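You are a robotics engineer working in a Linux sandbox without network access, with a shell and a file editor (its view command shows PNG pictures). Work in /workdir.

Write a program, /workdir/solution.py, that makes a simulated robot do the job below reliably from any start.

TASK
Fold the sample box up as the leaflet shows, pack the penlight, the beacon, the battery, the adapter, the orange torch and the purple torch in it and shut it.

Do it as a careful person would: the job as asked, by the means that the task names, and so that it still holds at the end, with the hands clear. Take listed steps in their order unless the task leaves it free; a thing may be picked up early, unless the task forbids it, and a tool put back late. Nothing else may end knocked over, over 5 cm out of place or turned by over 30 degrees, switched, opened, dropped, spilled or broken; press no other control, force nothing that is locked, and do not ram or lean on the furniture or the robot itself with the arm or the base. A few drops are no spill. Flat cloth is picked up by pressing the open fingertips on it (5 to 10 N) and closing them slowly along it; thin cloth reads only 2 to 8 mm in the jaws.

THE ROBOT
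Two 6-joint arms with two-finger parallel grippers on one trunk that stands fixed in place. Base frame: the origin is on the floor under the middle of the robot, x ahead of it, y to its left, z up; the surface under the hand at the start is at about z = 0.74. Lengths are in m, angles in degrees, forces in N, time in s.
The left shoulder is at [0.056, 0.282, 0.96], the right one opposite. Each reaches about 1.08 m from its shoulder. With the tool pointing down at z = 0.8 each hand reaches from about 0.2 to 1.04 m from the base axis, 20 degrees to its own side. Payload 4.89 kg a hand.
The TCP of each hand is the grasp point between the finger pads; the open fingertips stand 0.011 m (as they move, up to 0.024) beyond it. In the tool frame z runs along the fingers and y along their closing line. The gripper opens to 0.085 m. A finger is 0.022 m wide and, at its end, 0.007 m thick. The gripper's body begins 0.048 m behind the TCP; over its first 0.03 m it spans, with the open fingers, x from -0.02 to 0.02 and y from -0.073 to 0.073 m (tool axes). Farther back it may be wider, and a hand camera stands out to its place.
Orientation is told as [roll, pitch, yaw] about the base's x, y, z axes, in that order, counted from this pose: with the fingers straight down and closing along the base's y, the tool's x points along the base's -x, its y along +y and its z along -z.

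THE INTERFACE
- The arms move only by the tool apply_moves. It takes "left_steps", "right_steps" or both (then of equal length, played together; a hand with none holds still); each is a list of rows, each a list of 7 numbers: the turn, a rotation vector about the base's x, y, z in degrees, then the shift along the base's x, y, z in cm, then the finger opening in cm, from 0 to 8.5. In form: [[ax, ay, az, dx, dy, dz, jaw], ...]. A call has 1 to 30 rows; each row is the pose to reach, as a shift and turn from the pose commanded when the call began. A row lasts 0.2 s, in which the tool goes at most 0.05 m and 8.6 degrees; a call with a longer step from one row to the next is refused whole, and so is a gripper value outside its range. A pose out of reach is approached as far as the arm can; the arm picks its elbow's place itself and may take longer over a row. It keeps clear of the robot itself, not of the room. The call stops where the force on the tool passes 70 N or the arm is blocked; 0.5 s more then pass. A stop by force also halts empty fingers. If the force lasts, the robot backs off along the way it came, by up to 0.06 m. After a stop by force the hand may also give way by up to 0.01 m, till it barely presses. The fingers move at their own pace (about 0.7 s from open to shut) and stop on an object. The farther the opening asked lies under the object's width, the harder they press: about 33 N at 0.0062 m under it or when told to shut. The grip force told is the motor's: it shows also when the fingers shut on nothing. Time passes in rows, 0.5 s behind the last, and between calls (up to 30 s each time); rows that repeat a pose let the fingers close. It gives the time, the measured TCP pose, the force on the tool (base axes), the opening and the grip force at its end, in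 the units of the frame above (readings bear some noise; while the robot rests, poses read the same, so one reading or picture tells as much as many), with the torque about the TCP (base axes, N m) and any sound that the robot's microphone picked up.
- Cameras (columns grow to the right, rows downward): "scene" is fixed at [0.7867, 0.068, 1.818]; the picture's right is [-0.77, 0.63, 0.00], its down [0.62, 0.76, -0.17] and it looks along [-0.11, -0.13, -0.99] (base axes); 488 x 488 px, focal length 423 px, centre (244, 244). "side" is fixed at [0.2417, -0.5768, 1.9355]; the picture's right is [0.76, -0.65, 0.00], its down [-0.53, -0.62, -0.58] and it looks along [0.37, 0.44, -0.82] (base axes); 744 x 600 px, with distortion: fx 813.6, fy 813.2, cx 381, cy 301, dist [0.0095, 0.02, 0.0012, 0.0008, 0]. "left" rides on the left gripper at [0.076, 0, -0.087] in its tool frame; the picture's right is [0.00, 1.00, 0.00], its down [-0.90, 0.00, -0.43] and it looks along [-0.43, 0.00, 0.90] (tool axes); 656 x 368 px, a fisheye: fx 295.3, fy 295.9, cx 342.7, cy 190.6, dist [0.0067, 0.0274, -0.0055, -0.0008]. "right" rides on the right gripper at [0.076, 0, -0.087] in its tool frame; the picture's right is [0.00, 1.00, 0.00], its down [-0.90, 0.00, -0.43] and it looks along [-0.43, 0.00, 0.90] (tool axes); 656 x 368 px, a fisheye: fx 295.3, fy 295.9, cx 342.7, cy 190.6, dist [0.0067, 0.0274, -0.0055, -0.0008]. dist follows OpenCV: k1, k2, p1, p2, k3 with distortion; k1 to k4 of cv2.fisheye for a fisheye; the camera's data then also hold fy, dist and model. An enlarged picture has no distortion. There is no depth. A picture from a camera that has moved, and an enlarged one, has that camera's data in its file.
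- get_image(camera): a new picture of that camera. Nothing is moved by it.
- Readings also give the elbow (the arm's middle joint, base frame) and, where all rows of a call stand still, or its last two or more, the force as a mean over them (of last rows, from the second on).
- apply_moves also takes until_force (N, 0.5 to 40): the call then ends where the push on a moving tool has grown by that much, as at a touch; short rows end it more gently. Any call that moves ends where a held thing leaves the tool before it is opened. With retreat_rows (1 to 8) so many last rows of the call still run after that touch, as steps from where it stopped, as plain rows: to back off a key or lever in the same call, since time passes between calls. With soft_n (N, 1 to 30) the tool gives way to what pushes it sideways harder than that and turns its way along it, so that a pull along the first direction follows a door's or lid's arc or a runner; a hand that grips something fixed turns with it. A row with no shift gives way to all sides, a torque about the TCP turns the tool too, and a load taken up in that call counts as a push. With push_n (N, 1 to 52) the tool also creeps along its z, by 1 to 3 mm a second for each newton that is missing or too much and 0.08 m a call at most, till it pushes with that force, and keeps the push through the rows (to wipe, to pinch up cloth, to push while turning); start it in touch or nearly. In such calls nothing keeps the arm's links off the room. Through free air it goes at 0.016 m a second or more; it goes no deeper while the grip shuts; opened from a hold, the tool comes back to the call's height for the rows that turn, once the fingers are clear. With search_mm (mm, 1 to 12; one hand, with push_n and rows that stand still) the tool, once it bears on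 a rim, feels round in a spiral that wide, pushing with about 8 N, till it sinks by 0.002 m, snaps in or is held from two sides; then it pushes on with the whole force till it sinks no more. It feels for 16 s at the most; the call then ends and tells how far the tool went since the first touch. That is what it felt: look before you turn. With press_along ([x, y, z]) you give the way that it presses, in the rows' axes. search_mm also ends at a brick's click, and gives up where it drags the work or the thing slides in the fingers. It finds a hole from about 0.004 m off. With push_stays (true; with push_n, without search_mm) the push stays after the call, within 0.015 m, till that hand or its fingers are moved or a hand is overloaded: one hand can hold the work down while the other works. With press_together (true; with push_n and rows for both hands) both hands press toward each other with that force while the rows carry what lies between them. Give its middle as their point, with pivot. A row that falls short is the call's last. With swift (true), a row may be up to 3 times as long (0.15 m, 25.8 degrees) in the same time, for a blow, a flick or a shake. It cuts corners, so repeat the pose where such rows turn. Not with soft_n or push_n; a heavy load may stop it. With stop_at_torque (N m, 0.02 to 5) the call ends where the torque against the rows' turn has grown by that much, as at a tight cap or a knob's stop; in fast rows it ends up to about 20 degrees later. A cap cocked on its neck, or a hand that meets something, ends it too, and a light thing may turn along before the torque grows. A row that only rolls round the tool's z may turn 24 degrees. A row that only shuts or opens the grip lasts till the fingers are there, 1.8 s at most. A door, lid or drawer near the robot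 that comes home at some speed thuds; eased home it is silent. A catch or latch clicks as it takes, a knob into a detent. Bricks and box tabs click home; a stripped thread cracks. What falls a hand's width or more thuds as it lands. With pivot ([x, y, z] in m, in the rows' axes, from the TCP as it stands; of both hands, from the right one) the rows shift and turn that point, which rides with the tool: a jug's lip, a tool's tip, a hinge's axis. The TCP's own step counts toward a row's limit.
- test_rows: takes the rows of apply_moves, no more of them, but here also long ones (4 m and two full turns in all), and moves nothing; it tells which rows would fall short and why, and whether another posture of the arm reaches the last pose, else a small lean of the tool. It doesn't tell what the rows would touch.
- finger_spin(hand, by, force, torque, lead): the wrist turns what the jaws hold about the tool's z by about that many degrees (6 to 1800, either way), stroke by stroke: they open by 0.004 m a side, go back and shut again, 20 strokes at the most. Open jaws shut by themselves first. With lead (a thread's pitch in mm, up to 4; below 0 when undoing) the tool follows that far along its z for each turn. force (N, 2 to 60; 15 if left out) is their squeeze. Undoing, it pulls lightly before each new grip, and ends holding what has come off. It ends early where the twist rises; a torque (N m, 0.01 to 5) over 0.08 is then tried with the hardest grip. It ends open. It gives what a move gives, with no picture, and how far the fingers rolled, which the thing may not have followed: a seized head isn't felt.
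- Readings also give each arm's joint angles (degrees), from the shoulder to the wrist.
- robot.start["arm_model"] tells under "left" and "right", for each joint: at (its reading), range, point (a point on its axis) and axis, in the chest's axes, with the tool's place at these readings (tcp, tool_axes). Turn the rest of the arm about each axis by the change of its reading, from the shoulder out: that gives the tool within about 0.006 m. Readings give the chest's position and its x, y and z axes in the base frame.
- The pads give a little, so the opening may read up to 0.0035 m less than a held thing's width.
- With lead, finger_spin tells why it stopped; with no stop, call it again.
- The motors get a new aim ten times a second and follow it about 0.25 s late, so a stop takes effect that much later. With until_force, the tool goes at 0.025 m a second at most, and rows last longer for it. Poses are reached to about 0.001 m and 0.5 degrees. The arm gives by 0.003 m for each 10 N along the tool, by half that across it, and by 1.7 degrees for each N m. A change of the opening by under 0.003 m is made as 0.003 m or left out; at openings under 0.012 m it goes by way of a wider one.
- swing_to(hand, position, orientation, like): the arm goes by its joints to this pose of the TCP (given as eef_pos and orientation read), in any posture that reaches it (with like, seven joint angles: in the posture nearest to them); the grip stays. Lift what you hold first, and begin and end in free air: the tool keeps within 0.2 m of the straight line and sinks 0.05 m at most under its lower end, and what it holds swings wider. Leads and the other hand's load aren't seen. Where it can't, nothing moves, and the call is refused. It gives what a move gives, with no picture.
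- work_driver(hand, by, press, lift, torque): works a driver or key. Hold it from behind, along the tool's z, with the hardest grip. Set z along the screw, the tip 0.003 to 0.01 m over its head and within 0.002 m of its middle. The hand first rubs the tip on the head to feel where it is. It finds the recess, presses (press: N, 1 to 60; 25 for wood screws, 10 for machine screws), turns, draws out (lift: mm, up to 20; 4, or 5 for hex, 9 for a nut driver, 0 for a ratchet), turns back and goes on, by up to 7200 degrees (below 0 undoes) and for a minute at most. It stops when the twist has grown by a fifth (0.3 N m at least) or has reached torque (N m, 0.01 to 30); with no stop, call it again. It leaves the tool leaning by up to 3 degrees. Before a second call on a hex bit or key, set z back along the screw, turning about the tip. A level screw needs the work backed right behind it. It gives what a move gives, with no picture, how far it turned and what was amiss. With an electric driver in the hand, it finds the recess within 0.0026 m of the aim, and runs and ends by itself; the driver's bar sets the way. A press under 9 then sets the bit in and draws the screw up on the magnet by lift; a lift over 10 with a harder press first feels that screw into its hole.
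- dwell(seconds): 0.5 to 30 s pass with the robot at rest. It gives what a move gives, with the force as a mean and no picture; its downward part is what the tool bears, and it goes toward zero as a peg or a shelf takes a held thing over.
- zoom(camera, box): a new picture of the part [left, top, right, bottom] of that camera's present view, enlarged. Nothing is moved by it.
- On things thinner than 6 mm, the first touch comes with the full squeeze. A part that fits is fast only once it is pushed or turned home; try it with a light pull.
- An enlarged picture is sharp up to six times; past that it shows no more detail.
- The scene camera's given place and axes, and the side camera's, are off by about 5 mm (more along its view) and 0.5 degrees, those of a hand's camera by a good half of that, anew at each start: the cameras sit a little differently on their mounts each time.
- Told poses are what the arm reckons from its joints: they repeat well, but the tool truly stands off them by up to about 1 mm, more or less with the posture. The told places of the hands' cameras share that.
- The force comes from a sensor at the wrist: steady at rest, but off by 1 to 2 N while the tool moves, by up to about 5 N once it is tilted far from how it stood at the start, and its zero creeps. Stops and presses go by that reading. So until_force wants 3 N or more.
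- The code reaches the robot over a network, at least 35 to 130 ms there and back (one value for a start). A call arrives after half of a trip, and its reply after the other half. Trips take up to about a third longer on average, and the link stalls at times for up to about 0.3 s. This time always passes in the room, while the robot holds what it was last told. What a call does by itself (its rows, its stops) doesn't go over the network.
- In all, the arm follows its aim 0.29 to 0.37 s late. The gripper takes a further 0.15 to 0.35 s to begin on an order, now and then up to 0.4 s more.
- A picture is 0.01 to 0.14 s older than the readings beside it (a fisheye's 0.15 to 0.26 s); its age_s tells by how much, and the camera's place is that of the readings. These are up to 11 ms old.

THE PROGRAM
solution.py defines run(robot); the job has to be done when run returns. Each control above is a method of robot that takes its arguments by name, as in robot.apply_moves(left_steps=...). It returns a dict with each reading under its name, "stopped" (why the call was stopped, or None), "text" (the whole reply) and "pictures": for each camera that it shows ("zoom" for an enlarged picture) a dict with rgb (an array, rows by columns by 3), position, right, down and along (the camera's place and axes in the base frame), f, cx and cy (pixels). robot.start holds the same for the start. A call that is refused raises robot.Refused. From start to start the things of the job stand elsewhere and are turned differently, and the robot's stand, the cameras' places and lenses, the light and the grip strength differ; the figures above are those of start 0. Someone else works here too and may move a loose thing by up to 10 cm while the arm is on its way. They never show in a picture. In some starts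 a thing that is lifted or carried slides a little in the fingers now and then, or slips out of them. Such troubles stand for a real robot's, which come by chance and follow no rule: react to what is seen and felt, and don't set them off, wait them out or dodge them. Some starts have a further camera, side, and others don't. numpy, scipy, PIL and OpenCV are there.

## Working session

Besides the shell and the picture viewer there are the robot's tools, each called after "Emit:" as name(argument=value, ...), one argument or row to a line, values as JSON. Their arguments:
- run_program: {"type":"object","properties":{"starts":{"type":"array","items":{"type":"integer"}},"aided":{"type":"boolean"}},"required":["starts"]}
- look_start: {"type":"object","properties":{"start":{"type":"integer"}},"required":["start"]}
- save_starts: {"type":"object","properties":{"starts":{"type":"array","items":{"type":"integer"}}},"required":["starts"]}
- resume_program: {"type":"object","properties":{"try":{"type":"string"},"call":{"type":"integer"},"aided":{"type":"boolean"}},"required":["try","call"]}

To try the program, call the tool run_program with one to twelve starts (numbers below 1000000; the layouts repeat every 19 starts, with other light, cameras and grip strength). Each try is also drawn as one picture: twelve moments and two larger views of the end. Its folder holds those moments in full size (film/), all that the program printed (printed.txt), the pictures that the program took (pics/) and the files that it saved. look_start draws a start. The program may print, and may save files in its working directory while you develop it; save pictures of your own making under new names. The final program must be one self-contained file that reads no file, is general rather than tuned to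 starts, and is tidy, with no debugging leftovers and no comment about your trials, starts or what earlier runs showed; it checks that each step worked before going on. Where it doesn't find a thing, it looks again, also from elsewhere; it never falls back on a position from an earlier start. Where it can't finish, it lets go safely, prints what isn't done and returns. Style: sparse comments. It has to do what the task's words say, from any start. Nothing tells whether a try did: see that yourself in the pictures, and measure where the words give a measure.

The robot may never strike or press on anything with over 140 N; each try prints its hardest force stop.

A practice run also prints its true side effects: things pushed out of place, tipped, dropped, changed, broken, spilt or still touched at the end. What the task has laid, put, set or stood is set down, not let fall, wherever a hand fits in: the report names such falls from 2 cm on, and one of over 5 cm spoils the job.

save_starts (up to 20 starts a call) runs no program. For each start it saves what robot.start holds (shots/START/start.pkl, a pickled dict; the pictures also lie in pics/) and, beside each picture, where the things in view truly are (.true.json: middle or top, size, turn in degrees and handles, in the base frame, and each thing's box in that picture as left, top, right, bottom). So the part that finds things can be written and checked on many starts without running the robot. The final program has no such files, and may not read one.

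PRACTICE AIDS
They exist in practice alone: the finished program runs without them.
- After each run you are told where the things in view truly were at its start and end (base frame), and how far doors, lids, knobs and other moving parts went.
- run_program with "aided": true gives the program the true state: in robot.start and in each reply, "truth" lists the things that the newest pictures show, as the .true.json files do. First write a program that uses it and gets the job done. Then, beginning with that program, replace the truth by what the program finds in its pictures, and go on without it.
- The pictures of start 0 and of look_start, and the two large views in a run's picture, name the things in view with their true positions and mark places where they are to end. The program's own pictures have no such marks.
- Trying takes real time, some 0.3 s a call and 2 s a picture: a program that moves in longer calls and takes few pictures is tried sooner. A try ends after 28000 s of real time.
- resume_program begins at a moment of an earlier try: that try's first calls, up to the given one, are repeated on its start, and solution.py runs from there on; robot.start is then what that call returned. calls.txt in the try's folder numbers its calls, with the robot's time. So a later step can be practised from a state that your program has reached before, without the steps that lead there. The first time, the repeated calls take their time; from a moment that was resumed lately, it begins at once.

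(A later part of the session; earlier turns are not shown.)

```bash
cd /workdir/dev; cat f_carry.py h_run.py
```

```text
def grasp_pose(bench, name, sighting, box=None):
    """The arm that takes an item, and its open hand round it with the camera turned outwards."""
    kind, centre, axis = KINDS[name], sighting.centre, sighting.axis
    point = vec(*centre + axis * TORCH_HEAD * ('torch' in name), TABLE + 0.025)
    arm = max(bench.arms, key=lambda arm: arm.spare_reach(Pose(point, FINGERS_DOWN, 0)))
    own = np.degrees(np.arctan2(axis[1], axis[0]))
    yaws = np.arange(-90, 91, 15) if name == 'beacon' else [(own + 90 + 25 * arm.outward) % 180 - 90 - 25 * arm.outward]
    obstacles, poses = (box or bench.box).surface(), []
    for yaw in sorted(yaws, key=abs):
        pose = arm.reachable(Pose(point, turn(UP, yaw) @ FINGERS_DOWN, kind.width + 0.024))
        lowest = min(hand_points(pose._replace(jaw=jaw), 0)[:, 2].min() for jaw in (pose.jaw, kind.width))
        poses.append(raised(pose, TABLE + 0.0035 - lowest))
    return arm, next((pose for pose in poses if overlap(pose, obstacles, 0.03) < 0), poses[0])


def find_item(bench, name):
    """Look until the item has been seen well from close above."""
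    lookouts = [(arm, x, y * arm.outward) for x in (0.56, 0.74) for y in (0.4, 0.1) for arm in bench.arms]
    decoys = []
    for _ in range(16):
        known = bench.items.pop(name, None)
        if known:
            arm, pose = grasp_pose(bench, name, known)
            pose = Pose(vec(*known.centre, TABLE + 0.15), pose.rotation, pose.jaw)
            pose = raised(pose, max(overlap(pose, bench.box.surface(), 0.025) + 0.015, 0))
        elif lookouts:
            arm, x, y = lookouts.pop(0)
            pose = Pose(vec(x, y, TABLE + 0.3), FINGERS_DOWN, 0.085)
        else:
            break
        bench.park(bench.other(arm))
        bench.travel(arm, arm.reachable(pose))
        sightings = [sighting for sighting in sight_items(arm.look())[name]
                     if all(np.linalg.norm(sighting.centre - decoy) > 0.02 for decoy in decoys)]
        if not sightings:
            continue
        best = min(sightings, key=lambda sighting: sighting.doubt)
        close = known and np.linalg.norm(best.centre - known.centre) < 0.025
        if close and best.doubt > 0.005:
            decoys.append(best.centre)
            continue
        bench.items[name] = best
        if close:
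            return best
    raise Failed(f'the {name} is not to be seen')


def holds(arm, name):
    return abs(arm.opening - KINDS[name].width) < 0.007


def pick_up(bench, name):
    """Gives the arm that holds the item and its pose at the grasp."""
    for _ in range(4):
        arm, pose = grasp_pose(bench, name, find_item(bench, name))
        bench.park(bench.other(arm))
        bench.travel(arm, arm.reachable(raised(pose, 0.03)))
        if not arm.touch(pose, 6):
            arm.set_jaw(0)
            if holds(arm, name):
                return arm, pose
            arm.set_jaw(pose.jaw)
        arm.withdraw(arm.reachable(raised(arm.aim, 0.05)))
    raise Failed(f'the {name} could not be picked up')


def set_down(arm, name, pose):
    """Lower the held item till it bears and let it go; False if it was lost on the way."""
    if not holds(arm, name):
        return False
    arm.touch(raised(pose, -0.001), 4)
    arm.set_jaw(arm.opening + 0.009)
    arm.withdraw(arm.reachable(raised(arm.aim, 0.06)), step=0.025)
    return True


def carried(grasp, start, end, degrees):
    """The hand's pose once it has taken an item's centre from start to end and turned it."""
    spin = turn(UP, degrees)
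    return Pose((*end, 0) + spin @ (grasp.position - (*start, 0)), spin @ grasp.rotation, 0)


def relocate(bench, name, place, degrees):
    arm, grasp = pick_up(bench, name)
    goal = carried(grasp, bench.items[name].centre, place.centre, degrees)
    bench.travel(arm, raised(goal, 0.02), KINDS[name].patch[0] / 2)
    if set_down(arm, name, goal):
        bench.items[name] = place


def put_in_box(bench, name):
    kind = KINDS[name]
    arm, grasp = pick_up(bench, name)
    ahead = (vec(*bench.items[name].centre, 0) - grasp.position) @ grasp.rotation[:, 0]

    def slot():
        x, y, yaw = kind.slot
        tool = bench.box.tool(yaw if arm is bench.front else -yaw)
        return Pose(bench.box.world((x, y, grasp.position[2] - TABLE + CARD)) - tool[:, 0] * ahead, tool, 0)

    bench.travel(arm, arm.reachable(raised(slot(), 0.08)), kind.patch[0] / 2)
    bench.locate(*bench.arms)
    bench.travel(arm, raised(slot(), 0.03), kind.patch[0] / 2)
    return set_down(arm, name, slot())


def unpacked(bench):
    """The items that aren't seen lying in the box."""
    missing = list(KINDS)
    bench.park(bench.back)
    for x, y in ((0.03, 0), (0.05, -0.04), (0, 0.02)):
        bench.hover(bench.front, (x, y, 0.16))
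        seen = sight_items(bench.locate(bench.front)[0])
        missing = [name for name in missing if not any(
            max(abs(bench.box.local((*sighting.centre, TABLE)))) < 0.08 for sighting in seen[name])]
        if not missing:
            break
    return missing


def pack(bench):
    missing = list(KINDS)
    for _ in range(4):
        for name in missing:
            for _ in range(3):
                if put_in_box(bench, name) or name not in unpacked(bench):
                    break
        missing = unpacked(bench)
        if not missing:
            return
    raise Failed('not in the box: ' + ', '.join(missing))


def in_reach(bench, box, margin):
    spots = ((bench.front, 0.152, -0.005, 0.06), (bench.front, 0.135, -0.12, 0.07), (bench.back, 0.135, 0.11, 0.07),
             (bench.back, 0.138, 0.215, 0.06), (bench.back, 0.01, -0.053, 0.09), (bench.back, 0.047, -0.016, 0.09))
    return all(arm.spare_reach(tip_pose(box.world(spot), box.tool())) > margin for arm, *spot in spots)


def plan_slide(bench):
    """The least shift that brings all work on the blank into reach and keeps its base on the table."""
    if in_reach(bench, bench.box, 0.006):
        return np.zeros(2)
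    edge = MAP_CORNER[0] + MAP_CELL * np.argmax(bench.bare.sum(1) > 50)
    footing = [(-SIDE_X, -WALL_Y, 0), (-SIDE_X, WALL_Y, 0), (-0.03, 0.25, 0)]
    for shift in sorted(np.mgrid[-0.2:0.001:0.01, -0.2:0.201:0.01].reshape(2, -1).T, key=np.linalg.norm):
        box = bench.box.shifted(shift)
        if box.world(footing)[:, 0].min() > edge + 0.005 and in_reach(bench, box, 0.016):
            return shift
    raise Failed('the blank lies out of reach')


def to_cells(points):
    return np.round((np.asarray(points)[..., :2] - MAP_CORNER) / MAP_CELL).astype(np.int32)


def room_map(free):
    return cv2.distanceTransform(free.astype(np.uint8), cv2.DIST_L2, 5) * MAP_CELL


def room_to_work(box, shift):
    """A map of the distance from where the blank will slide and where fingers will stand beside it."""
    spots = [(-0.008, 0.008, -0.225, -0.19), (-0.008, 0.008, 0.35, 0.385)]
    spots += [(s * a, s * b, c, d) for s in (-1, 1) for a, b, c, d in ((0.13, 0.165, -0.07, 0.003),
                                                                       (0.12, 0.152, 0.207, 0.283))]
    shapes = [box.shifted(shift).world([(a, c, 0), (b, c, 0), (b, d, 0), (a, d, 0)]) for a, b, c, d in spots]
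    for share in np.linspace(0, 1, 8) if shift.any() else ():
        shapes += [box.shifted(shift * share).folded()[face] for face in FACES[::2]]
    free = np.ones(MAP_SHAPE, np.uint8)
    for shape in shapes:
        cv2.fillPoly(free, [to_cells(shape)[:, ::-1].copy()], 0)
    return room_map(free)


def spine(name, sighting):
    """Map cells along the item's length, as an index."""
    length = KINDS[name].patch[0] + 0.03 * (name == 'adapter') - KINDS[name].patch[1]
    cells = to_cells(sighting.centre + np.linspace(-0.5, 0.5, 9)[:, None] * length * sighting.axis)
    return tuple(np.clip(cells, 0, np.subtract(MAP_SHAPE, 1)).T)


def well_placed(bench, name, sighting, shift, room, margin):
    """Out of the way of the folding, and to be picked up with an upright hand once the lid is up."""
    if room[spine(name, sighting)].min() < KINDS[name].patch[1] / 2 + margin:
        return False
    box = bench.box.shifted(shift).with_folds(LID_UP)
    arm, pose = grasp_pose(bench, name, sighting, box)
    return (arm.spare_reach(pose._replace(rotation=FINGERS_DOWN)) > 2 * margin - 0.033
            and overlap(pose, box.surface(), margin + 0.01) < 0)


def free_place(bench, name, shift, room):
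    """A place for the item on the bare table, near to where it lies and with room all round."""
    bare, now = bench.bare.astype(np.uint8), bench.items[name]
    cv2.polylines(bare, [np.c_[spine(name, now)[::-1]]], False, 1, 13)
    for other in bench.items.keys() - {name}:
        bare[spine(other, bench.items[other])] = 0
    space, (arm, grasp), options = room_map(bare), grasp_pose(bench, name, now), []
    for degrees in (0, -45, 45, -90, 90):
        axis = turn(UP, degrees)[:2, :2] @ now.axis
        for spot in np.argwhere(np.minimum(space, room)[::3, ::3] > 0.025) * 3 * MAP_CELL + MAP_CORNER:
            place = now._replace(centre=spot, axis=axis)
            clearance = space[spine(name, place)].min()
            if clearance > KINDS[name].patch[1] / 2 + 0.02:
                cost = np.linalg.norm(spot - now.centre) + abs(degrees) / 900 - 8 * min(clearance, 0.055)
                options.append((cost, degrees, place))
    options.sort(key=lambda option: option[0])
    for margin in (0.018, 0.011):
        for _, degrees, place in options:
            goal = carried(grasp, now.centre, place.centre, degrees)
            if (arm.spare_reach(goal) > 0.02 and abs(attitude(goal)[2]) < 2.2
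                    and well_placed(bench, name, place, shift, room, margin)):
                return place, degrees
    return None


def slide_blank(bench, shift):
    """Drag the blank under two fingertips that stand abreast."""
    arm, heading = bench.front, np.degrees(np.arctan2(shift[1], shift[0]))
    tool = turn(UP, (heading + 90) % 180 - 90) @ FINGERS_DOWN
    bench.park(bench.back)
    bench.travel(arm, arm.reachable(bench.at((0, 0.06, 0.018), tool, 0.05)))
    arm.touch(raised(arm.aim, -0.022))
    arm.press(15, -UP)
    goal = arm.aim._replace(position=arm.aim.position + (*shift * 1.1, 0))
    arm.press(15, -UP, goal, step=0.008)
    bench.let_go(arm)
    bench.box = bench.box.shifted(shift)


def make_room(bench):
    """Slide the blank into reach, and move the items that would be in the way or out of reach."""
    for name in KINDS:
        if name not in bench.items:
            find_item(bench, name)
    for _ in range(12):
        shift = plan_slide(bench)
        room = room_to_work(bench.box, shift)
        for name, sighting in bench.items.items():
            move = not well_placed(bench, name, sighting, shift, room, 0.008) and free_place(bench, name, shift, room)
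            if move:
                relocate(bench, name, *move)
                break
        else:
            if not shift.any():
                return
            slide_blank(bench, shift)
        for arm in bench.arms:
            bench.park(arm)
        bench.note(bench.locate(*bench.arms))
    raise Failed('there is no room to fold the blank')


STEPS = (
    ('finding the blank', find_blank), ('making room', make_room), ('folding up the sides', fold_sides),
    ('folding in the ears', fold_ears), ('rolling the front wall', roll_front_wall),
    ('creasing the wings and the flap', crease_lid), ('raising the back wall and the lid', raise_lid),
    ('packing', pack), ('shutting the box', shut),
)


def give_up(bench):
    for arm in bench.arms:
        try:
            arm.sync()
            arm.move(arm.reachable(raised(arm.aim, 0.1)), step=0.02)
        except (Failed, bench.robot.Refused) as error:
            print(error)


def run(robot):
    bench = Bench(robot)
    for index, (_, step) in enumerate(STEPS):
        try:
            step(bench)
        except (Failed, robot.Refused) as error:
            give_up(bench)
            print(f'Stopped: {error}. Not done:', '; '.join(title for title, _ in STEPS[index:]))
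            return
    print('The box is folded, packed and shut.')
```

```bash
cd /workdir/dev; cat g_fold.py z_dbg.py build.py lg.py
```

```text
def ray(out, degrees):
    c, s = cos_sin(degrees)
    return vec(*out, 0) * c + UP * s


class Edge:
    """A flat panel's free edge, worked on with the side of the shut fingertips."""

    def __init__(self, bench, arm, name, length, yaw=0):
        _, crease, self.out, _ = PANELS[name]
        self.bench, self.arm, self.length = bench, arm, length
        self.crease, self.tool = vec(*crease, CARD / 2), bench.box.tool(yaw)

    def at(self, out, up, y=0):
        """The fingers' inner corner this far out from the crease and above it."""
        return self.bench.at(self.crease + vec(*self.out, 0) * (out + PAD) + (0, y, up), self.tool)

    def polar(self):
        spoke = self.bench.box.local(self.arm.tip) - self.crease
        out = spoke[:2] @ self.out - PAD
        return np.hypot(out, spoke[2]), np.degrees(np.arctan2(spoke[2], out))

    def peel(self, y, force):
        """Press the edge towards its crease, so that friction lifts it."""
        arm, axes = self.arm, self.bench.box.axes
        for gap in (0.004, 0.008):
            self.bench.travel(arm, self.at(self.length + gap, 0.008, y))
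            if not arm.touch(self.at(self.length + gap, -0.005, y), 3, step=0.002):
                arm.move(self.at(self.length + gap, -0.001, y))
            if arm.tip[2] < TABLE + 0.002:
                break
        arm.touch(self.bench.offset(arm.aim, -0.014 * ray(self.out, 0)), 3, step=0.002)
        arm.press(force, axes @ -ray(self.out, 0))
        off = self.polar()[0] - self.length - 0.001
        if abs(off) < 0.008:
            self.bench.box = self.bench.box.shifted(off * axes[:2, :2] @ self.out)
        radius, angle = self.polar()
        for goal in (14, 33, 50):
            turns = np.linspace(angle, goal, int(np.radians(abs(goal - angle)) * radius / 0.004) + 2)[1:]
            arc = [self.bench.offset(arm.aim, (ray(self.out, a) - ray(self.out, angle)) * radius) for a in turns]
            arm.press(force, axes @ -ray(self.out, (angle + goal) / 2), *arc)
            radius, angle = self.polar()
            if radius < 0.8 * self.length:
                break
        return off #DBG

    def against(self, angle, y):
        """The fingers against the panel's outer face when it stands at this angle."""
        c, s = cos_sin(angle)
        if angle <= 90:
            return self.at(self.length * c + CARD / 2 * s, min(0.68 * self.length, self.length * s - 0.012), y)
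        up = min(0.68 * self.length, 0.8 * self.length * s - CARD / 2 * c)
        return self.at((up + CARD / 2 * c) * c / s + CARD / 2 * s, up, y)

    def fold(self, peel_y, push_y, top, seconds, flat):
        """Lift the panel if it lies flat, then push it over to top; it springs back about half way."""
        arm, outside = self.arm, self.length + 0.007
        if flat:
            self.peel(peel_y, 21)
            arm.withdraw(self.at(outside + 0.002, 0.7 * self.length, peel_y), self.at(outside, 0.012, push_y),
                         self.at(outside - 0.002, 0.004, push_y), step=0.012)
        else:
            self.bench.travel(arm, self.at(outside, 0.004, push_y))
        arm.move(*(self.against(angle, push_y) for angle in (*range(28, top, 9), top)), step=0.008, rest=1)
        if seconds:
            arm.wait(seconds)
        clear = self.at(self.length * cos_sin(0.45 * top)[0], 0.68 * self.length, push_y)
        arm.move(*(self.against(angle, push_y) for angle in range(top - 10, 90, -15)), clear, step=0.012)
        arm.withdraw(raised(clear, 0.04), step=0.03)


def fold_panels(bench, arm, plans, lookout):
    """Fold each panel till it is seen to rest at its least angle or more."""
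    due = list(plans)
    for attempt in range(4):
        for name in due:
            length, yaw, peel_y, push_y, top, seconds, least = plans[name]
            flat = bench.box.folds.get(name, 0) < 15
            Edge(bench, arm, name, length, yaw).fold(peel_y, push_y, top + 3 * attempt * (not flat), seconds, flat)
            bench.expect({name: least + 6})
            if name in SIDES:
                bench.expect({name.replace('side', ear): -38 for ear in ('front ear', 'back ear')})
        bench.hover(arm, *lookout)
        bench.locate(arm, unknown=due, slack=0.001)
        due = [name for name in due if bench.box.folds[name] < plans[name][-1]]
        if not due:
            return
    raise Failed(' and '.join(due) + ' would not stay folded')


def fold_sides(bench):
    bench.hold(bench.back, 0.008, 42)
    plans = {name: (WALL, 0, -0.005, -0.062, 167, 10, 89) for name in SIDES}
    fold_panels(bench, bench.front, plans, ((0, -0.1, 0.13), 90))


def fold_ear(bench, arm, name, top, seconds):
    side, crease, out, _ = PANELS[name]
    across, tool = PANELS[side][2], bench.box.tool()
    upright, inward = ray(across, bench.box.folds[side]), ray(across, bench.box.folds[side] + 90)
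    hinge = vec(SIDE_X * across[0], crease[1], CARD / 2) + upright * 0.02

    def against(angle, gap=0):
        c, s = cos_sin(angle)
        normal = (vec(*out, 0) * s - inward * c) * (1, 1, 0)
        normal /= np.linalg.norm(normal)
        standoff = CARD / 2 + gap + abs(normal) @ (PAD, 0.008, 0)
        return bench.at(hinge + (vec(*out, 0) * c + inward * s) * 0.038 + normal * standoff, tool)

    first = min(bench.box.folds[name], 0.5 * top)
    bench.travel(arm, against(first, 0.014))
    arm.move(*map(against, np.linspace(first, top, 14)), step=0.012, rest=1)
    arm.wait(seconds)
    arm.move(*map(against, np.linspace(top, 70, 6)), step=0.015)
    arm.move(raised(arm.aim, 0.05))
    bench.expect({name: 0.59 * top})


def fold_ears(bench):
    for holder, ear, top, seconds in ((bench.back, 'front ear', 151, 10), (bench.front, 'back ear', 160, 10)):
        arm = bench.other(holder)
        if holder is bench.front:
            bench.let_go(arm)
            bench.park(arm)
            bench.hold(holder, -0.02, 25)
        due = ['near ' + ear, 'far ' + ear]
        for _ in range(3):
            for name in due:
                fold_ear(bench, arm, name, top, seconds)
            bench.hover(arm, (0.03, PANELS[due[0]][1][1] * 1.3, 0.13))
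            bench.locate(arm)
            due = [name for name in due if bench.box.folds[name] < 55]
            if not due:
                break
        else:
            raise Failed(' and '.join(due) + ' would not stay folded')
    bench.let_go(bench.front)
    bench.park(bench.front)


def roll_front_wall(bench):
    """Raise the front wall, roll the inner wall over the ears and press its tabs into the slots."""
    arm = bench.front
    bench.hold(bench.back, 0.037, 40)
    edge = Edge(bench, arm, 'front', -FRONT_EDGE - WALL_Y, 90)
    upright, leaning = bench.box.tool(90), bench.box.tool(90, lean_y=9)

    def path(tool, *points):
        return [bench.at((0, y / 1000, z / 1000), tool) for y, z in points]

    for attempt in range(3):
        arm.clicks = 0
        edge.peel(0, 8)
        arm.withdraw(*path(upright, (-207, 55), (-212, 30), (-210, 6)), step=0.01)
        arm.move(*path(upright, (-201, 14), (-181, 44), (-156, 66), (-131, 79), (-111, 83), (-91, 83)), step=0.008)
        arm.move(*path(upright, (-76, 79), (-66, 70), (-58, 60), (-53, 51), (-50, 41), (-51, 30), (-54, 22)),
                 *path(leaning, (-49, 12), (-49, 6.5), (-66, 6.5)), step=0.004)
        arm.move(*path(leaning, (-80.6 - attempt, 6.5)), step=0.002, rest=2)
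        arm.move(*path(leaning, (-60, 10), (-60, 70)), *path(upright, (-88, 70), (-88, 60)), step=0.012)
        arm.move(*path(upright, (-88, 44 - attempt)), step=0.002, rest=3)
        arm.withdraw(*path(upright, (-88, 90)))
        if arm.clicks >= 2:
            break
    else:
        raise Failed('the tabs did not click into their slots')
    bench.expect({name: 90 for name in (*SIDES, 'near front ear', 'far front ear', 'front', 'top', 'inner')})
    bench.let_go(bench.back)
    bench.park(bench.back)


def crease_lid(bench):
    """Crease the wings and the flap while the table backs the lid. The flap's spring will hold it shut."""
    bench.hold(bench.front, 0.2, 42)
    plans = {name: (FLAP, 0, 0.215, 0.275, 158, 10, 87) for name in WINGS[::-1]}
    plans['flap'] = (FLAP, -90, 0, 0, 92, 0, 38)
    fold_panels(bench, bench.back, plans, ((0, 0.34, 0.13), -90))
    bench.let_go(bench.front)


def behind_lid(bench, angle):
    """The fingers against the lid's outside; the angle is that of the back wall and the lid together."""
    lean = np.interp(angle, (20, 50, 100, 160), (46, 35, 35, 12))
    reach = np.interp(angle, (100, 140), (0.148, 0.065))
    finger, across = ray((0, 1), 90 - lean), ray((0, 1), -lean)
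    lid, normal = ray((0, 1), angle), ray((0, 1), angle - 90)
    hinge = vec(0, WALL_Y, CARD / 2) + WALL * ray((0, 1), min(angle, 90))
    if angle < 90 - lean:
        point = hinge + LID * lid - (LID - reach) * finger + (PAD + CARD / 2) * across
    else:
        point = hinge + reach * lid + normal * (CARD / 2 + PAD * abs(across @ normal))
    return bench.at(point, bench.box.tool(-90, lean_y=lean))


def lift_lid(bench):
    """Swing the lid up by its flap, far enough for it to rest where fingers fit behind it."""
    arm, first = bench.back, bench.box.folds.get('back', 0)

    def at_flap(angle, jaw=0):
        flap = angle + np.interp(angle, (0, 35, 72), (68, 52, 38))
        point = vec(0, WALL_Y, CARD / 2) + (WALL + LID) * ray((0, 1), angle) + 0.019 * ray((0, 1), flap)
        return bench.at(point, bench.box.tool(lean_y=90 - flap), jaw)

    def backed_off(pose):
        return pose._replace(position=pose.position - pose.rotation[:, 2] * 0.05)

    astride = bench.offset(at_flap(first, 0.04), 0.008 * ray((0, 1), first - 22))
    bench.travel(arm, backed_off(astride))
    arm.move(astride, step=0.02)
    arm.move(at_flap(first, 0.025), at_flap(first), rest=4)
    arm.move(*map(at_flap, np.linspace(first, 72, 16)), step=0.02)
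    arm.wait(6)
    arm.move(*map(at_flap, range(66, 25, -5)), step=0.02)
    arm.set_jaw(0.05)
    arm.move(backed_off(arm.aim))
    bench.expect({'back': 25})


def reach_behind(bench):
    """Bring the fingers in behind the lid; gives the angle at which they stand."""
    angle = bench.box.folds['back'] + bench.box.folds.get('lid', 0) - 8
    bench.travel(bench.back, bench.offset(behind_lid(bench, angle), (0, 0.06, 0)))
    bench.back.move(behind_lid(bench, angle), step=0.02)
    return round(angle)


def raise_lid(bench):
    arm = bench.back
    bench.hold(bench.front, -0.02, 25)
    for _ in range(4):
        lifted = bench.box.folds.get('back', 0) > 18
        if lifted:
            arm.move(*(behind_lid(bench, angle) for angle in range(reach_behind(bench), 103, 4)), step=0.02)
            arm.wait(6)
            arm.move(*(behind_lid(bench, angle) for angle in range(95, 29, -5)), step=0.02)
            arm.move(bench.offset(arm.aim, (0, 0.05, 0)))
            bench.expect(LID_UP)
        else:
            lift_lid(bench)
        bench.park(arm)
        bench.locate(arm, unknown=['back'], slack=0.001)
        if lifted and bench.box.folds['back'] > 32:
            return bench.let_go(bench.front)
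    raise Failed('the back wall would not stay up')


def tuck_flap(bench):
    """Lower the lid with one hand while the other steadies the box and turns the flap in."""
    front, back = bench.front, bench.back

    def corner(y, z, lean, side):
        """The front hand leaning outwards with its outer (-1) or inner (1) corner at y, z."""
        c, s = cos_sin(lean)
        return bench.at((0, y - side * PAD * c, z - side * PAD * s), bench.box.tool(90, lean_y=-lean))

    def lower(*angles, step):
        back.move(*(behind_lid(bench, angle) for angle in angles), step=step)

    bench.travel(front, corner(-0.088, 0.062, 40, -1))
    if not front.touch(corner(-0.088, 0.045, 40, -1)):
        raise Failed('the front wall is not where it was seen')
    front.press(15, -UP, push_stays=True)
    lower(*range(reach_behind(bench), 151, 5), 153, step=0.02)
    front.withdraw(corner(-0.088, 0.062, 40, -1), corner(-0.14, 0.07, 40, -1), corner(-0.135, 0.075, 0, 1))
    lower(158, 162, 165, step=0.008)
    hinge = vec(0, WALL_Y, CARD / 2 + WALL) + LID * ray((0, 1), 162)
    sweep = [hinge + FLAP * ray((0, -1), -angle) - (0, CARD / 2, 0.012) for angle in range(20, 71, 10)]
    front.move(*(corner(y, max(z, 0.059), lean, 1) for (_, y, z), lean in zip(sweep, (0, 0, 0, 4, 8, 12))),
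               corner(-0.0786, 0.059, 16, 1), step=0.006)
    lower(170, 176, step=0.002)
    front.move(corner(-0.1, 0.062, 16, 1), corner(-0.13, 0.09, 16, 1), step=0.015)
    lower(180, step=0.002)
    front.move(corner(-0.13, 0.11, 16, 1), corner(-0.076, 0.1, 16, -1), corner(-0.076, 0.075, 16, -1), step=0.02)
    front.move(corner(-0.076, RIM - 0.001, 16, -1), step=0.002, rest=2)
    back.withdraw(raised(back.aim, 0.06))
    front.withdraw(raised(front.aim, 0.06))


def shut(bench):
    for _ in range(3):
        bench.hover(bench.front, (0, -0.1, 0.15), 90)
        bench.locate(bench.front)
        tuck_flap(bench)
        bench.expect({name: 90 for name in PANELS if name != 'base'})
        for arm in bench.arms:
            bench.park(arm)
        bench.locate(*bench.arms, unknown=['lid', 'back'])
        if abs(bench.box.folds['lid'] + bench.box.folds['back'] - 180) < 5:
            return
    raise Failed('the lid would not stay shut')


# ---------------- development hooks ----------------
import base64, pickle, time, traceback
np.set_printoptions(precision=1, suppress=True, linewidth=220)
class _R:
    def __init__(s, r): s._r, s.calls, s.T, s.fresh, s.t = r, BASE_CALLS, {}, set(), 0; s._note(r.start)
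    def _note(s, r):
        s.t = r.get('time', s.t)
        if 'left_contact_force' in r: s.last = r
        if r.get('truth'): s.fresh = set()
        for t in r.get('truth') or []:
            n = t['name'].replace('sample box ', '')
            if n == 'torch' and n in s.fresh and s.T[n]['centre'] != t['centre']: n = 'torch2'
            s.T[n] = t; s.fresh.add(n)
    def __getattr__(s, n):
        f = getattr(s._r, n)
        if n in ('start', 'Refused'): return f
        def g(**k):
            s.calls += 1; r = f(**k); s._note(r)
            st = r.get('stopped')
            if st and 'as was asked' not in st: P('STOP', st[:150])
            for l in r.get('text', '').split('\n'):
                if 'heard' in l or 'short' in l: P(l[:150])
            return r
        return g
_B = [None, 0, ('side',)]
FINE = (8,)
def P(*a, lvl=0):
    line = f'[{_B[0].robot.calls} {_B[0].robot.t:.0f}s] ' + ' '.join(map(str, a))
    with open('log.txt', 'a') as f: f.write(line + '\n')
def _short(n): return ''.join(w[0] for w in n.split()) if ' ' in n else n
def _true_folds(b):
    r = b.robot; near, far = ('left', 'right')[::b.box.handed]
    m = lambda n: n.replace(near, 'near').replace(far, 'far').replace('lid wing', 'wing').replace('lid flap', 'flap').replace('wall top', 'top').replace(' wall', '')
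    return {m(n): r.T[n]['now'] for n in r.fresh if 'now' in r.T[n]}
def _wrap(owner, name, after):
    f = owner[name] if isinstance(owner, dict) else getattr(owner, name)
    def g(*a, **k):
        out = f(*a, **k); after(out, *a, **k); return out
    owner.__setitem__(name, g) if isinstance(owner, dict) else setattr(owner, name, g)
def _located(out, b, *a, **k):
    r = b.robot; t = _true_folds(b); e = ''
    if 'sample box' in r.fresh: e = f"err {(b.box.pose[:2] - r.T['sample box']['centre'][:2]) @ b.box.axes[:2, :2] * 1e3}"
    P('locate', b.box.pose * (1e3, 1e3, 1), e, 'm%d c%d' % fit_box.info[:2], *[f"{_short(n)}={b.box.folds.get(n, 0):.0f}/{t.get(n, np.nan):.0f}" for n in PANELS if b.box.folds.get(n, 0) not in (0, 90) or abs(t.get(n, b.box.folds.get(n, 0)) - b.box.folds.get(n, 0)) > 2])
_wrap(Bench, 'locate', _located)
_wrap(globals(), 'fit_box', lambda out, *a, **k: setattr(fit_box, 'info', fit_box.info) or (out is None and P('nofit', *fit_box.info[:3])))
def _moved(out, arm, rows, **how):
    b = _B[0]
    o = np.array(b.robot.last[b.other(arm).side + '_contact_force'])
    if b.box is not None and (VERBOSE or np.linalg.norm(arm.force) > 12 and 'push_n' not in how):
        P('  mv', arm.side[0], len(rows), 'tip', b.box.local(arm.tip) * 1e3, 'f', arm.force @ b.box.axes, 'j%.0f' % (arm.opening * 1e3), *how, *(['o', o @ b.box.axes] if np.linalg.norm(o) > 8 else []), lvl=1)
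_wrap(Arm, 'send', _moved)
_send = Arm.send
def _fine(arm, rows, **how):
    b = _B[0]
    if VERBOSE < 2 or how or _B[1] not in FINE or np.linalg.norm(rows[0].position - rows[min(1, len(rows) - 1)].position) > 0.0085: return _send(arm, rows, **how)
    for i in range(0, len(rows), 4):
        st = _send(arm, rows[i:i + 4])
        b.robot.get_image(camera='side' if 'side' in _B[2] else 'scene'); t = _true_folds(b)
        P('     ', *[f'{_short(n)}={v:.0f}' for n, v in sorted(t.items()) if abs(v) > 1])
        if st: return st
Arm.send = _fine
_wrap(Edge, 'peel', lambda out, e, *a: P('peel edge %.1f end %.1f/%.0f' % (out * 1e3, (e.polar()[0] - e.length) * 1e3, e.polar()[1])))
def _found(out, b, name):
    r = b.robot; ts = [r.T[n] for n in r.fresh if n.rstrip('2') == name.split()[-1]]
    e = min(((out.centre - t['centre'][:2]) * 1e3 for t in ts), key=np.linalg.norm) if ts else ''
    P('found', name, out.centre * 1e3, 'err', e, 'size', measure_patch.sizes[out.slant] * 1e3, 'slant %.2f doubt %.1f' % (out.slant, out.doubt * 1e3))
_wrap(globals(), 'find_item', _found)
_wrap(globals(), 'pick_up', lambda out, b, n: P('picked', n, out[0].side, 'w%.1f' % (out[0].opening * 1e3)))
_wrap(globals(), 'set_down', lambda out, arm, n, pose: P('set', n, out, 'dz %.1f' % ((arm.position[2] - pose.position[2] - .06) * 1e3), 'w%.1f' % (arm.opening * 1e3)))
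_wrap(globals(), 'relocate', lambda out, b, n, place, d: P('relocated', n, place.centre * 1e3, d))
_wrap(globals(), 'free_place', lambda out, b, n, sh, room: P('awkward', n, 'room %.0f' % (room[spine(n, b.items[n])].min() * 1e3), 'shift', sh * 1e3, 'NO PLACE' * (out is None)))
_wrap(globals(), 'slide_blank', lambda out, b, s: P('slid', s * 1e3))
def _unpacked(out, b):
    r = b.robot; P('unpacked', out, *[f"{n[:3]}{b.box.local(r.T[n]['centre']) * 1e3}" for n in sorted(r.fresh) if n.rstrip('2') in ('penlight', 'beacon', 'battery', 'adapter', 'torch')])
_wrap(globals(), 'unpacked', _unpacked)
def _save(b, i):
    st = dict(i=i, calls=b.robot.calls, box=(tuple(b.box.pose), b.box.folds) if b.box else None, items={k: tuple(v) for k, v in b.items.items()}, bare=np.packbits(b.bare),
              arms=[(tuple(a.aim), a.camera.table, a.camera.mount) for a in b.arms])
    pickle.dump(st, open(f'state{i}.pkl', 'wb'))
def _load(b):
    st = pickle.loads(base64.b64decode(STATE)); b.box = Box(*st['box'][0], st['box'][1]); b.items = {k: Sighting(*v) for k, v in st['items'].items()}
    b.bare = np.unpackbits(st['bare'])[:b.bare.size].reshape(MAP_SHAPE) > 0
    for a, (aim, table, mount) in zip(b.arms, st['arms']): a.aim = Pose(*aim); a.camera.table = table; a.camera.mount = mount
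    return st['i']
def run(robot):
    robot = _R(robot); b = _B[0] = Bench(robot); first = _load(b) if STATE else 0
    for i, (title, step) in enumerate(STEPS[:LAST + 1]):
        if i < first: continue
        _save(b, i); P('==', i, title); _B[1] = i
        try: step(b)
        except (Failed, robot.Refused) as error:
            P('FAILED', error, [f'{f.name}:{f.lineno}' for f in traceback.extract_tb(error.__traceback__)][1:]); print('FAILED', title, error); give_up(b); return
        if i == 0: _located(None, b); P('mounts', [np.r_[a.camera.mount[:3] * 1e3, np.degrees(a.camera.mount[3:])] for a in b.arms], 'items', list(b.items))
    _save(b, LAST + 1); P('done'); print('done')
# build.py final | build.py dev [last=8] [verbose=0] [run step]
import sys, glob, base64, pickle, py_compile
a = sys.argv[1:] + [None] * 5
src = ''.join(open(f'/workdir/dev/{f}.py').read() for f in ('a_geo', 'b_vis', 'c_items', 'd_arm', 'e_bench', 'f_carry', 'g_fold', 'h_run'))
if a[0] == 'final':
    src = ''.join(l for l in src.splitlines(True) if '#DBG' not in l)
else:
    state, calls = '', 0
    if a[3]:
        d = sorted(glob.glob(f'/workdir/runs/{a[3]}*'))[0]; raw = open(f'{d}/state{a[4]}.pkl', 'rb').read(); state = base64.b64encode(raw).decode(); calls = pickle.loads(raw)['calls']
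        print('resume', d.split('/')[-1], calls)
    src += f'\nLAST, VERBOSE, BASE_CALLS, STATE = {int(a[1] or 8)}, {int(a[2] or 0)}, {calls}, {state!r}\n' + open('/workdir/dev/z_dbg.py').read()
open('/workdir/solution.py', 'w').write(src); py_compile.compile('/workdir/solution.py', doraise=True); print(len(src.splitlines()), 'lines')
import sys, glob, os, re
# lg.py RUN|last[N] [steps with moves] [steps to show at all]
runs = sorted(glob.glob('/workdir/runs/*'))
a = sys.argv[1]
runs = runs[-int(a[4:] or 1):] if a.startswith('last') else glob.glob(f'/workdir/runs/{a}*')
fine = sys.argv[2] if len(sys.argv) > 2 else ''
only = sys.argv[3] if len(sys.argv) > 3 else '012345678'
for run in runs:
    print('#####', run.split('/')[-1]); step = ''; out = []; last = {}
    for l in open(run + '/log.txt'):
        l = re.sub(r' +', ' ', l.rstrip()).replace('[ ', '[')
        if ' == ' in l: step = l.split(' == ')[1][0]; l = l[:l.index(' == ') + 5]
        if 'held thing' in l and step not in '17': continue
        detail = ' mv ' in l or re.match(r'\[\d+ \d+s\]( \w+=-?\d+)*$', l)
        if detail and step not in fine: continue
        if step not in only and 'FAILED' not in l and 'STOP' not in l: continue
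        if detail and ' mv ' not in l:
            for k, v in re.findall(r'(\w+)=(-?\d+)', l):
                if last.get(k) != v: out[-1] += f' {k}={v}'; last[k] = v
            continue
        if 'locate' in l:
            def keep(m):
                k, a, b = m.groups(); old = last.get('L' + k); last['L' + k] = int(a)
                return m.group(0).replace('/nan', '') if old is None or abs(old - int(a)) > 3 or b != 'nan' and abs(int(a) - int(b)) > 4 else ''
            l = re.sub(r' (\w+)=(-?\d+)/(-?\w+)', keep, l)
        l = re.sub(r'stopped in row|; the commanded pose.*|\(the readings.*', '', l)
        out.append(l.replace(' mv ', ' ').replace('push_n press_along', 'push').replace(' j0', '')[:260])
    print('\n'.join(out))
```

```bash
cd /workdir/dev; python3 lg.py 049_start5 5 5 | cut -c1-170; python3 lg.py 049_start12 | cut -c1-200; cat ../runs/049_start12/printed.txt | tail -20
```

```text
##### 049_start5
[54 89s] STOP  3 (right hand): the held thing left the tool
[81 130s] STOP  3 (right hand): the held thing left the tool
[186 398s] == 5
[187 402s] r 10 tip [-0.6 199.4 19.2] f [0.5 -0. 0.4] j30
[188 404s] r 6 tip [-0.1 199.3 9. ] f [0.4 -0.2 1.8] j30 until_force
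[189 405s] r 5 tip [0.5 199.4 8. ] f [-5. -8. 39.6] j32 push
[190 406s] r 3 tip [0.1 199.4 8.1] f [-3.1 -3.4 41.3] j32 push push_stays
[191 409s] l 5 tip [20. 330.8 139.1] f [-0.3 -0.4 0.3] o [-3. -3.5 41.2]
[193 410s] locate [722.1 -11.9 -21.1] err [2. 0.9] m258 c0 nbe=95/94 fbe=94/95
[194 414s] l 11 tip [136.6 214.8 9.5] f [-0.7 -0.1 -0.3] o [-1. -12.9 42.8]
[195 416s] l 7 tip [137.2 215.1 0.9] f [-0.5 0. 0.6] until_force o [-1.1 -13.1 42.8]
[196 417s] l 8 tip [136.4 214.9 1.7] f [-0.9 -0.4 0.3] until_force o [-1.5 -13.4 43.3]
[197 418s] l 5 tip [135.3 215.9 2.8] f [18.9 1.5 0.4] push o [-3.1 -11.9 43.4]
[198 420s] l 3 tip [132.4 216.4 11.2] f [19.1 3. -1.5] push o [-3.7 -11.7 43.8]
[199 421s] l 4 tip [118.5 214.9 21.2] f [-0.7 -0.1 0.2] push o [-2.8 -10.5 42.7]
[200 422s] l 2 tip [105.2 214.9 17.8] f [-0.5 0. -0.2] push o [-2.8 -10.3 42.5]
[200 422s] peel edge 1.3 end -19.6/53
[201 425s] l 12 tip [138. 274.8 5.7] f [-0.6 -0.4 0.1] o [-2.9 -10.3 42.6]
[202 430s] l 18 tip [63.7 274.8 14.6] f [-0.6 0.4 0.6] o [-3.4 -8.4 42.7]
[204 442s] l 6 tip [105.5 275.1 27.4] f [-1.2 -0.4 0.2] o [-2.9 -7.5 42. ]
[205 443s] l 3 tip [106.2 275.1 68.3] f [-1. -0.3 0.3] o [-2.8 -7.7 42.8]
[206 445s] STOP  7 (right hand): the force on the tool passed its limit at 70 N 
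[206 445s] l 10 tip [-10.3 241.2 57.5] f [-3.5 6.8 0.4]
[206 445s] FAILED the left arm stopped:  7 (right hand): the force on the tool passed its limit at 70 N 
[207 448s] l 5 tip [-7.9 238.3 156.9] f [-0.7 -0.3 0.3]
[208 450s] r 5 tip [-13.5 195.6 104.4] f [-2.1 -0.8 -2.5] j29
##### 049_start12
[0 0s] == 0
[18 26s] locate [833.1 17.2 174.3] err [0.1 -0.3] m3095 c12
[18 26s] mounts [array([1.2, 0.4, 10.9, -0.2, -0. , 0.1]), array([-1.1, 3.1, 5.1, -0.2, 0.1, 0.3])] items ['penlight', 'beacon', 'battery', 'adapter', 'orange torch', 'purple torch']
[18 26s] == 1
[18 26s] awkward penlight room 8 shift [-100. 50.]
[22 33s] found penlight [593.8 257.9] err [-0.2 -4.1] size [122. 18.9] slant 0.36 doubt 0.4
[25 39s] picked penlight left w17.7
[29 47s] set penlight True dz 0.0 w26.4
[29 47s] relocated penlight [600. 268.] -45
[34 53s] locate [833.3 17.2 174.2] err [0.3 -0.3] m912 c4
[34 53s] awkward battery room 0 shift [-100. 50.]
[37 57s] found battery [674.2 258.6] err [4.2 -0.4] size [45.5 28. ] slant 0.35 doubt 0.5
[40 63s] picked battery left w26.0
[44 70s] set battery True dz 0.4 w35.2
[44 70s] relocated battery [684. 304.] 0
[49 74s] locate [833.3 17.2 174.3] err [0.3 -0.2] m913 c4
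[49 74s] awkward adapter room 84 shift [-100. 50.]
[52 80s] found adapter [1002.2 -291.6] err [-0.8 -3.6] size [43.1 33.2] slant 0.37 doubt 0.9
[55 87s] picked adapter right w35.5
[59 94s] set adapter True dz -1.1 w44.5
[59 94s] relocated adapter [972. -344.] 0
[64 100s] locate [833.4 17.3 174.3] err [0.4 -0.3] m904 c5
[69 112s] STOP  3 (left hand): the held thing left the tool
[70 113s] slid [-100. 50.]
[76 121s] locate [747.2 62.8 175.4] err [0.2 0.1] m918 c4
[81 130s] STOP  3 (left hand): the held thing left the tool
[82 132s] slid [-10. 10.]
[87 138s] locate [739.2 71.3 175.6] err [0.2 -0.4] m901 c3
[87 138s] == 2
[94 150s] locate [739.2 72.5 175.6] err [0.1 -1.5] m204 c2
[101 163s] peel edge -3.3 end -0.8/55
[113 197s] peel edge -0.6 end 0.6/52
[121 223s] locate [741.3 71.5 175.8] err [0.2 -0.5] m260 c3 ns=95/95 nfe=-43 nbe=-38/-41 fs=96/95 ffe=-43/-42 fbe=-38/-42
[121 223s] == 3
[134 268s] locate [742.6 71.4 175.6] err [0.6 -0.4] m241 c6 ns=89/88 nfe=89/88 fs=91/89 ffe=89/86 fbe=-43/-42
[144 288s] locate [740.7 71.1 175.9] err [-0.4 -1. ] m291 c3
[157 335s] locate [741.7 70.7 175.8] err [0.7 -0.7] m238 c2 nbe=94/94 fbe=95/96
[160 341s] == 4
[167 355s] locate [741.6 71. 175.7] err [0.5 -1.1] m230 c0
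[174 371s] peel edge -0.0 end -5.2/51
[181 397s] heard: click, click
[185 404s] == 5
[192 416s] locate [742.1 70.4 175.9] err [1.2 0.5] m240 c0
[199 428s] peel edge -1.4 end -5.7/52
[211 461s] peel edge -2.1 end -5.1/55
[223 496s] peel edge -1.4 end 0.5/53
[230 506s] locate [742.9 71.8 176.5] err [-3. 0.4] m100 c0 flap=45/44 nw=93/91 fw=93/93
[232 509s] == 6
[239 521s] locate [745.1 73.6 176. ] err [0.9 -1.7] m320 c2 top=90/88
[250 551s] locate [744.6 73.7 176.4] err [-0.5 -0.7] m312 c0 back=26
[259 578s] locate [744.6 73.6 176.4] err [-0.4 -0.6] m296 c0 back=38 lid=1
[261 581s] == 7
[264 585s] found penlight [599.5 267.8] err [-2.5 -3.2] size [122.2 19.1] slant 0.34 doubt 1.1
[267 591s] picked penlight left w17.7
[272 598s] locate [745.9 72. 175.9] err [1. 1.] m459 c1 lid=-3/-0
[276 605s] set penlight True dz 0.2 w26.4
[279 609s] found beacon [857.2 292. ] err [0.2 -1. ] size [43. 41.5] slant 0.35 doubt 0.5
[282 616s] picked beacon left w44.1
[287 622s] locate [744.6 71.6 176.4] err [-0.3 1.5] m423 c2
[291 629s] set beacon True dz -0.3 w53.6
[294 634s] found battery [683.5 304. ] err [4.5 -1. ] size [46.1 28.4] slant 0.35 doubt 0.0
[297 640s] picked battery left w26.4
[302 645s] locate [744.5 72.3 176.4] err [-0.4 0.7] m393 c1
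[306 652s] set battery True dz 0.7 w35.2
[310 660s] found adapter [974.1 -343.7] err [-0.9 -2.7] size [43.9 34.1] slant 0.34 doubt 0.1
[313 666s] picked adapter right w34.0
[318 674s] locate [745.3 73.4 176.1] err [0.3 -0.4] m379 c0 lid=9 fw=102
[322 682s] set adapter True dz -0.0 w42.8
[325 688s] found orange torch [610. -404.9] err [4. 2.1] size [68.1 31.3] slant 0.35 doubt 0.7
[328 694s] picked orange torch right w26.0
[333 701s] locate [745.8 73.9 176.1] err [0.8 -0.9] m425 c0 lid=13
[337 709s] set orange torch True dz -0.9 w35.2
[340 714s] found purple torch [868.3 -371.7] err [4.3 1.3] size [69.4 31.9] slant 0.35 doubt 0.1
[343 720s] picked purple torch right w26.0
[348 728s] locate [745. 74.1 176.2] err [-0.1 -1.1] m316 c4 lid=3 fw=92
[352 735s] set purple torch True dz -0.3 w35.2
[356 743s] locate [744.7 72. 176.1] err [-0.3 1. ] m202 c4
[356 743s] unpacked [] ada[-31.5 -24.9 14. ] bat[42. -20.9 11. ] bea[8.7 -52.7 16. ] pen[-3.3 64.4 12. ] tor[-40.1 24.8 14. ] tor[33. 23.8 14. ]
[356 743s] == 8
[359 748s] locate [744.3 71.6 176.1] err [-0.6 1.4] m134 c0
[381 797s] locate [745.7 73.5 176.1] err [0.7 -0.5] m611 c0 back=88 lid=102/93 flap=90/86
[384 802s] locate [744.4 71.6 176. ] err [-0.5 1.4] m121 c0 lid=102/93
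[406 846s] locate [746. 73.2 176. ] err [-0. -0.2] m573 c0 lid=92/95 flap=90/84
[406 846s] done
done
```

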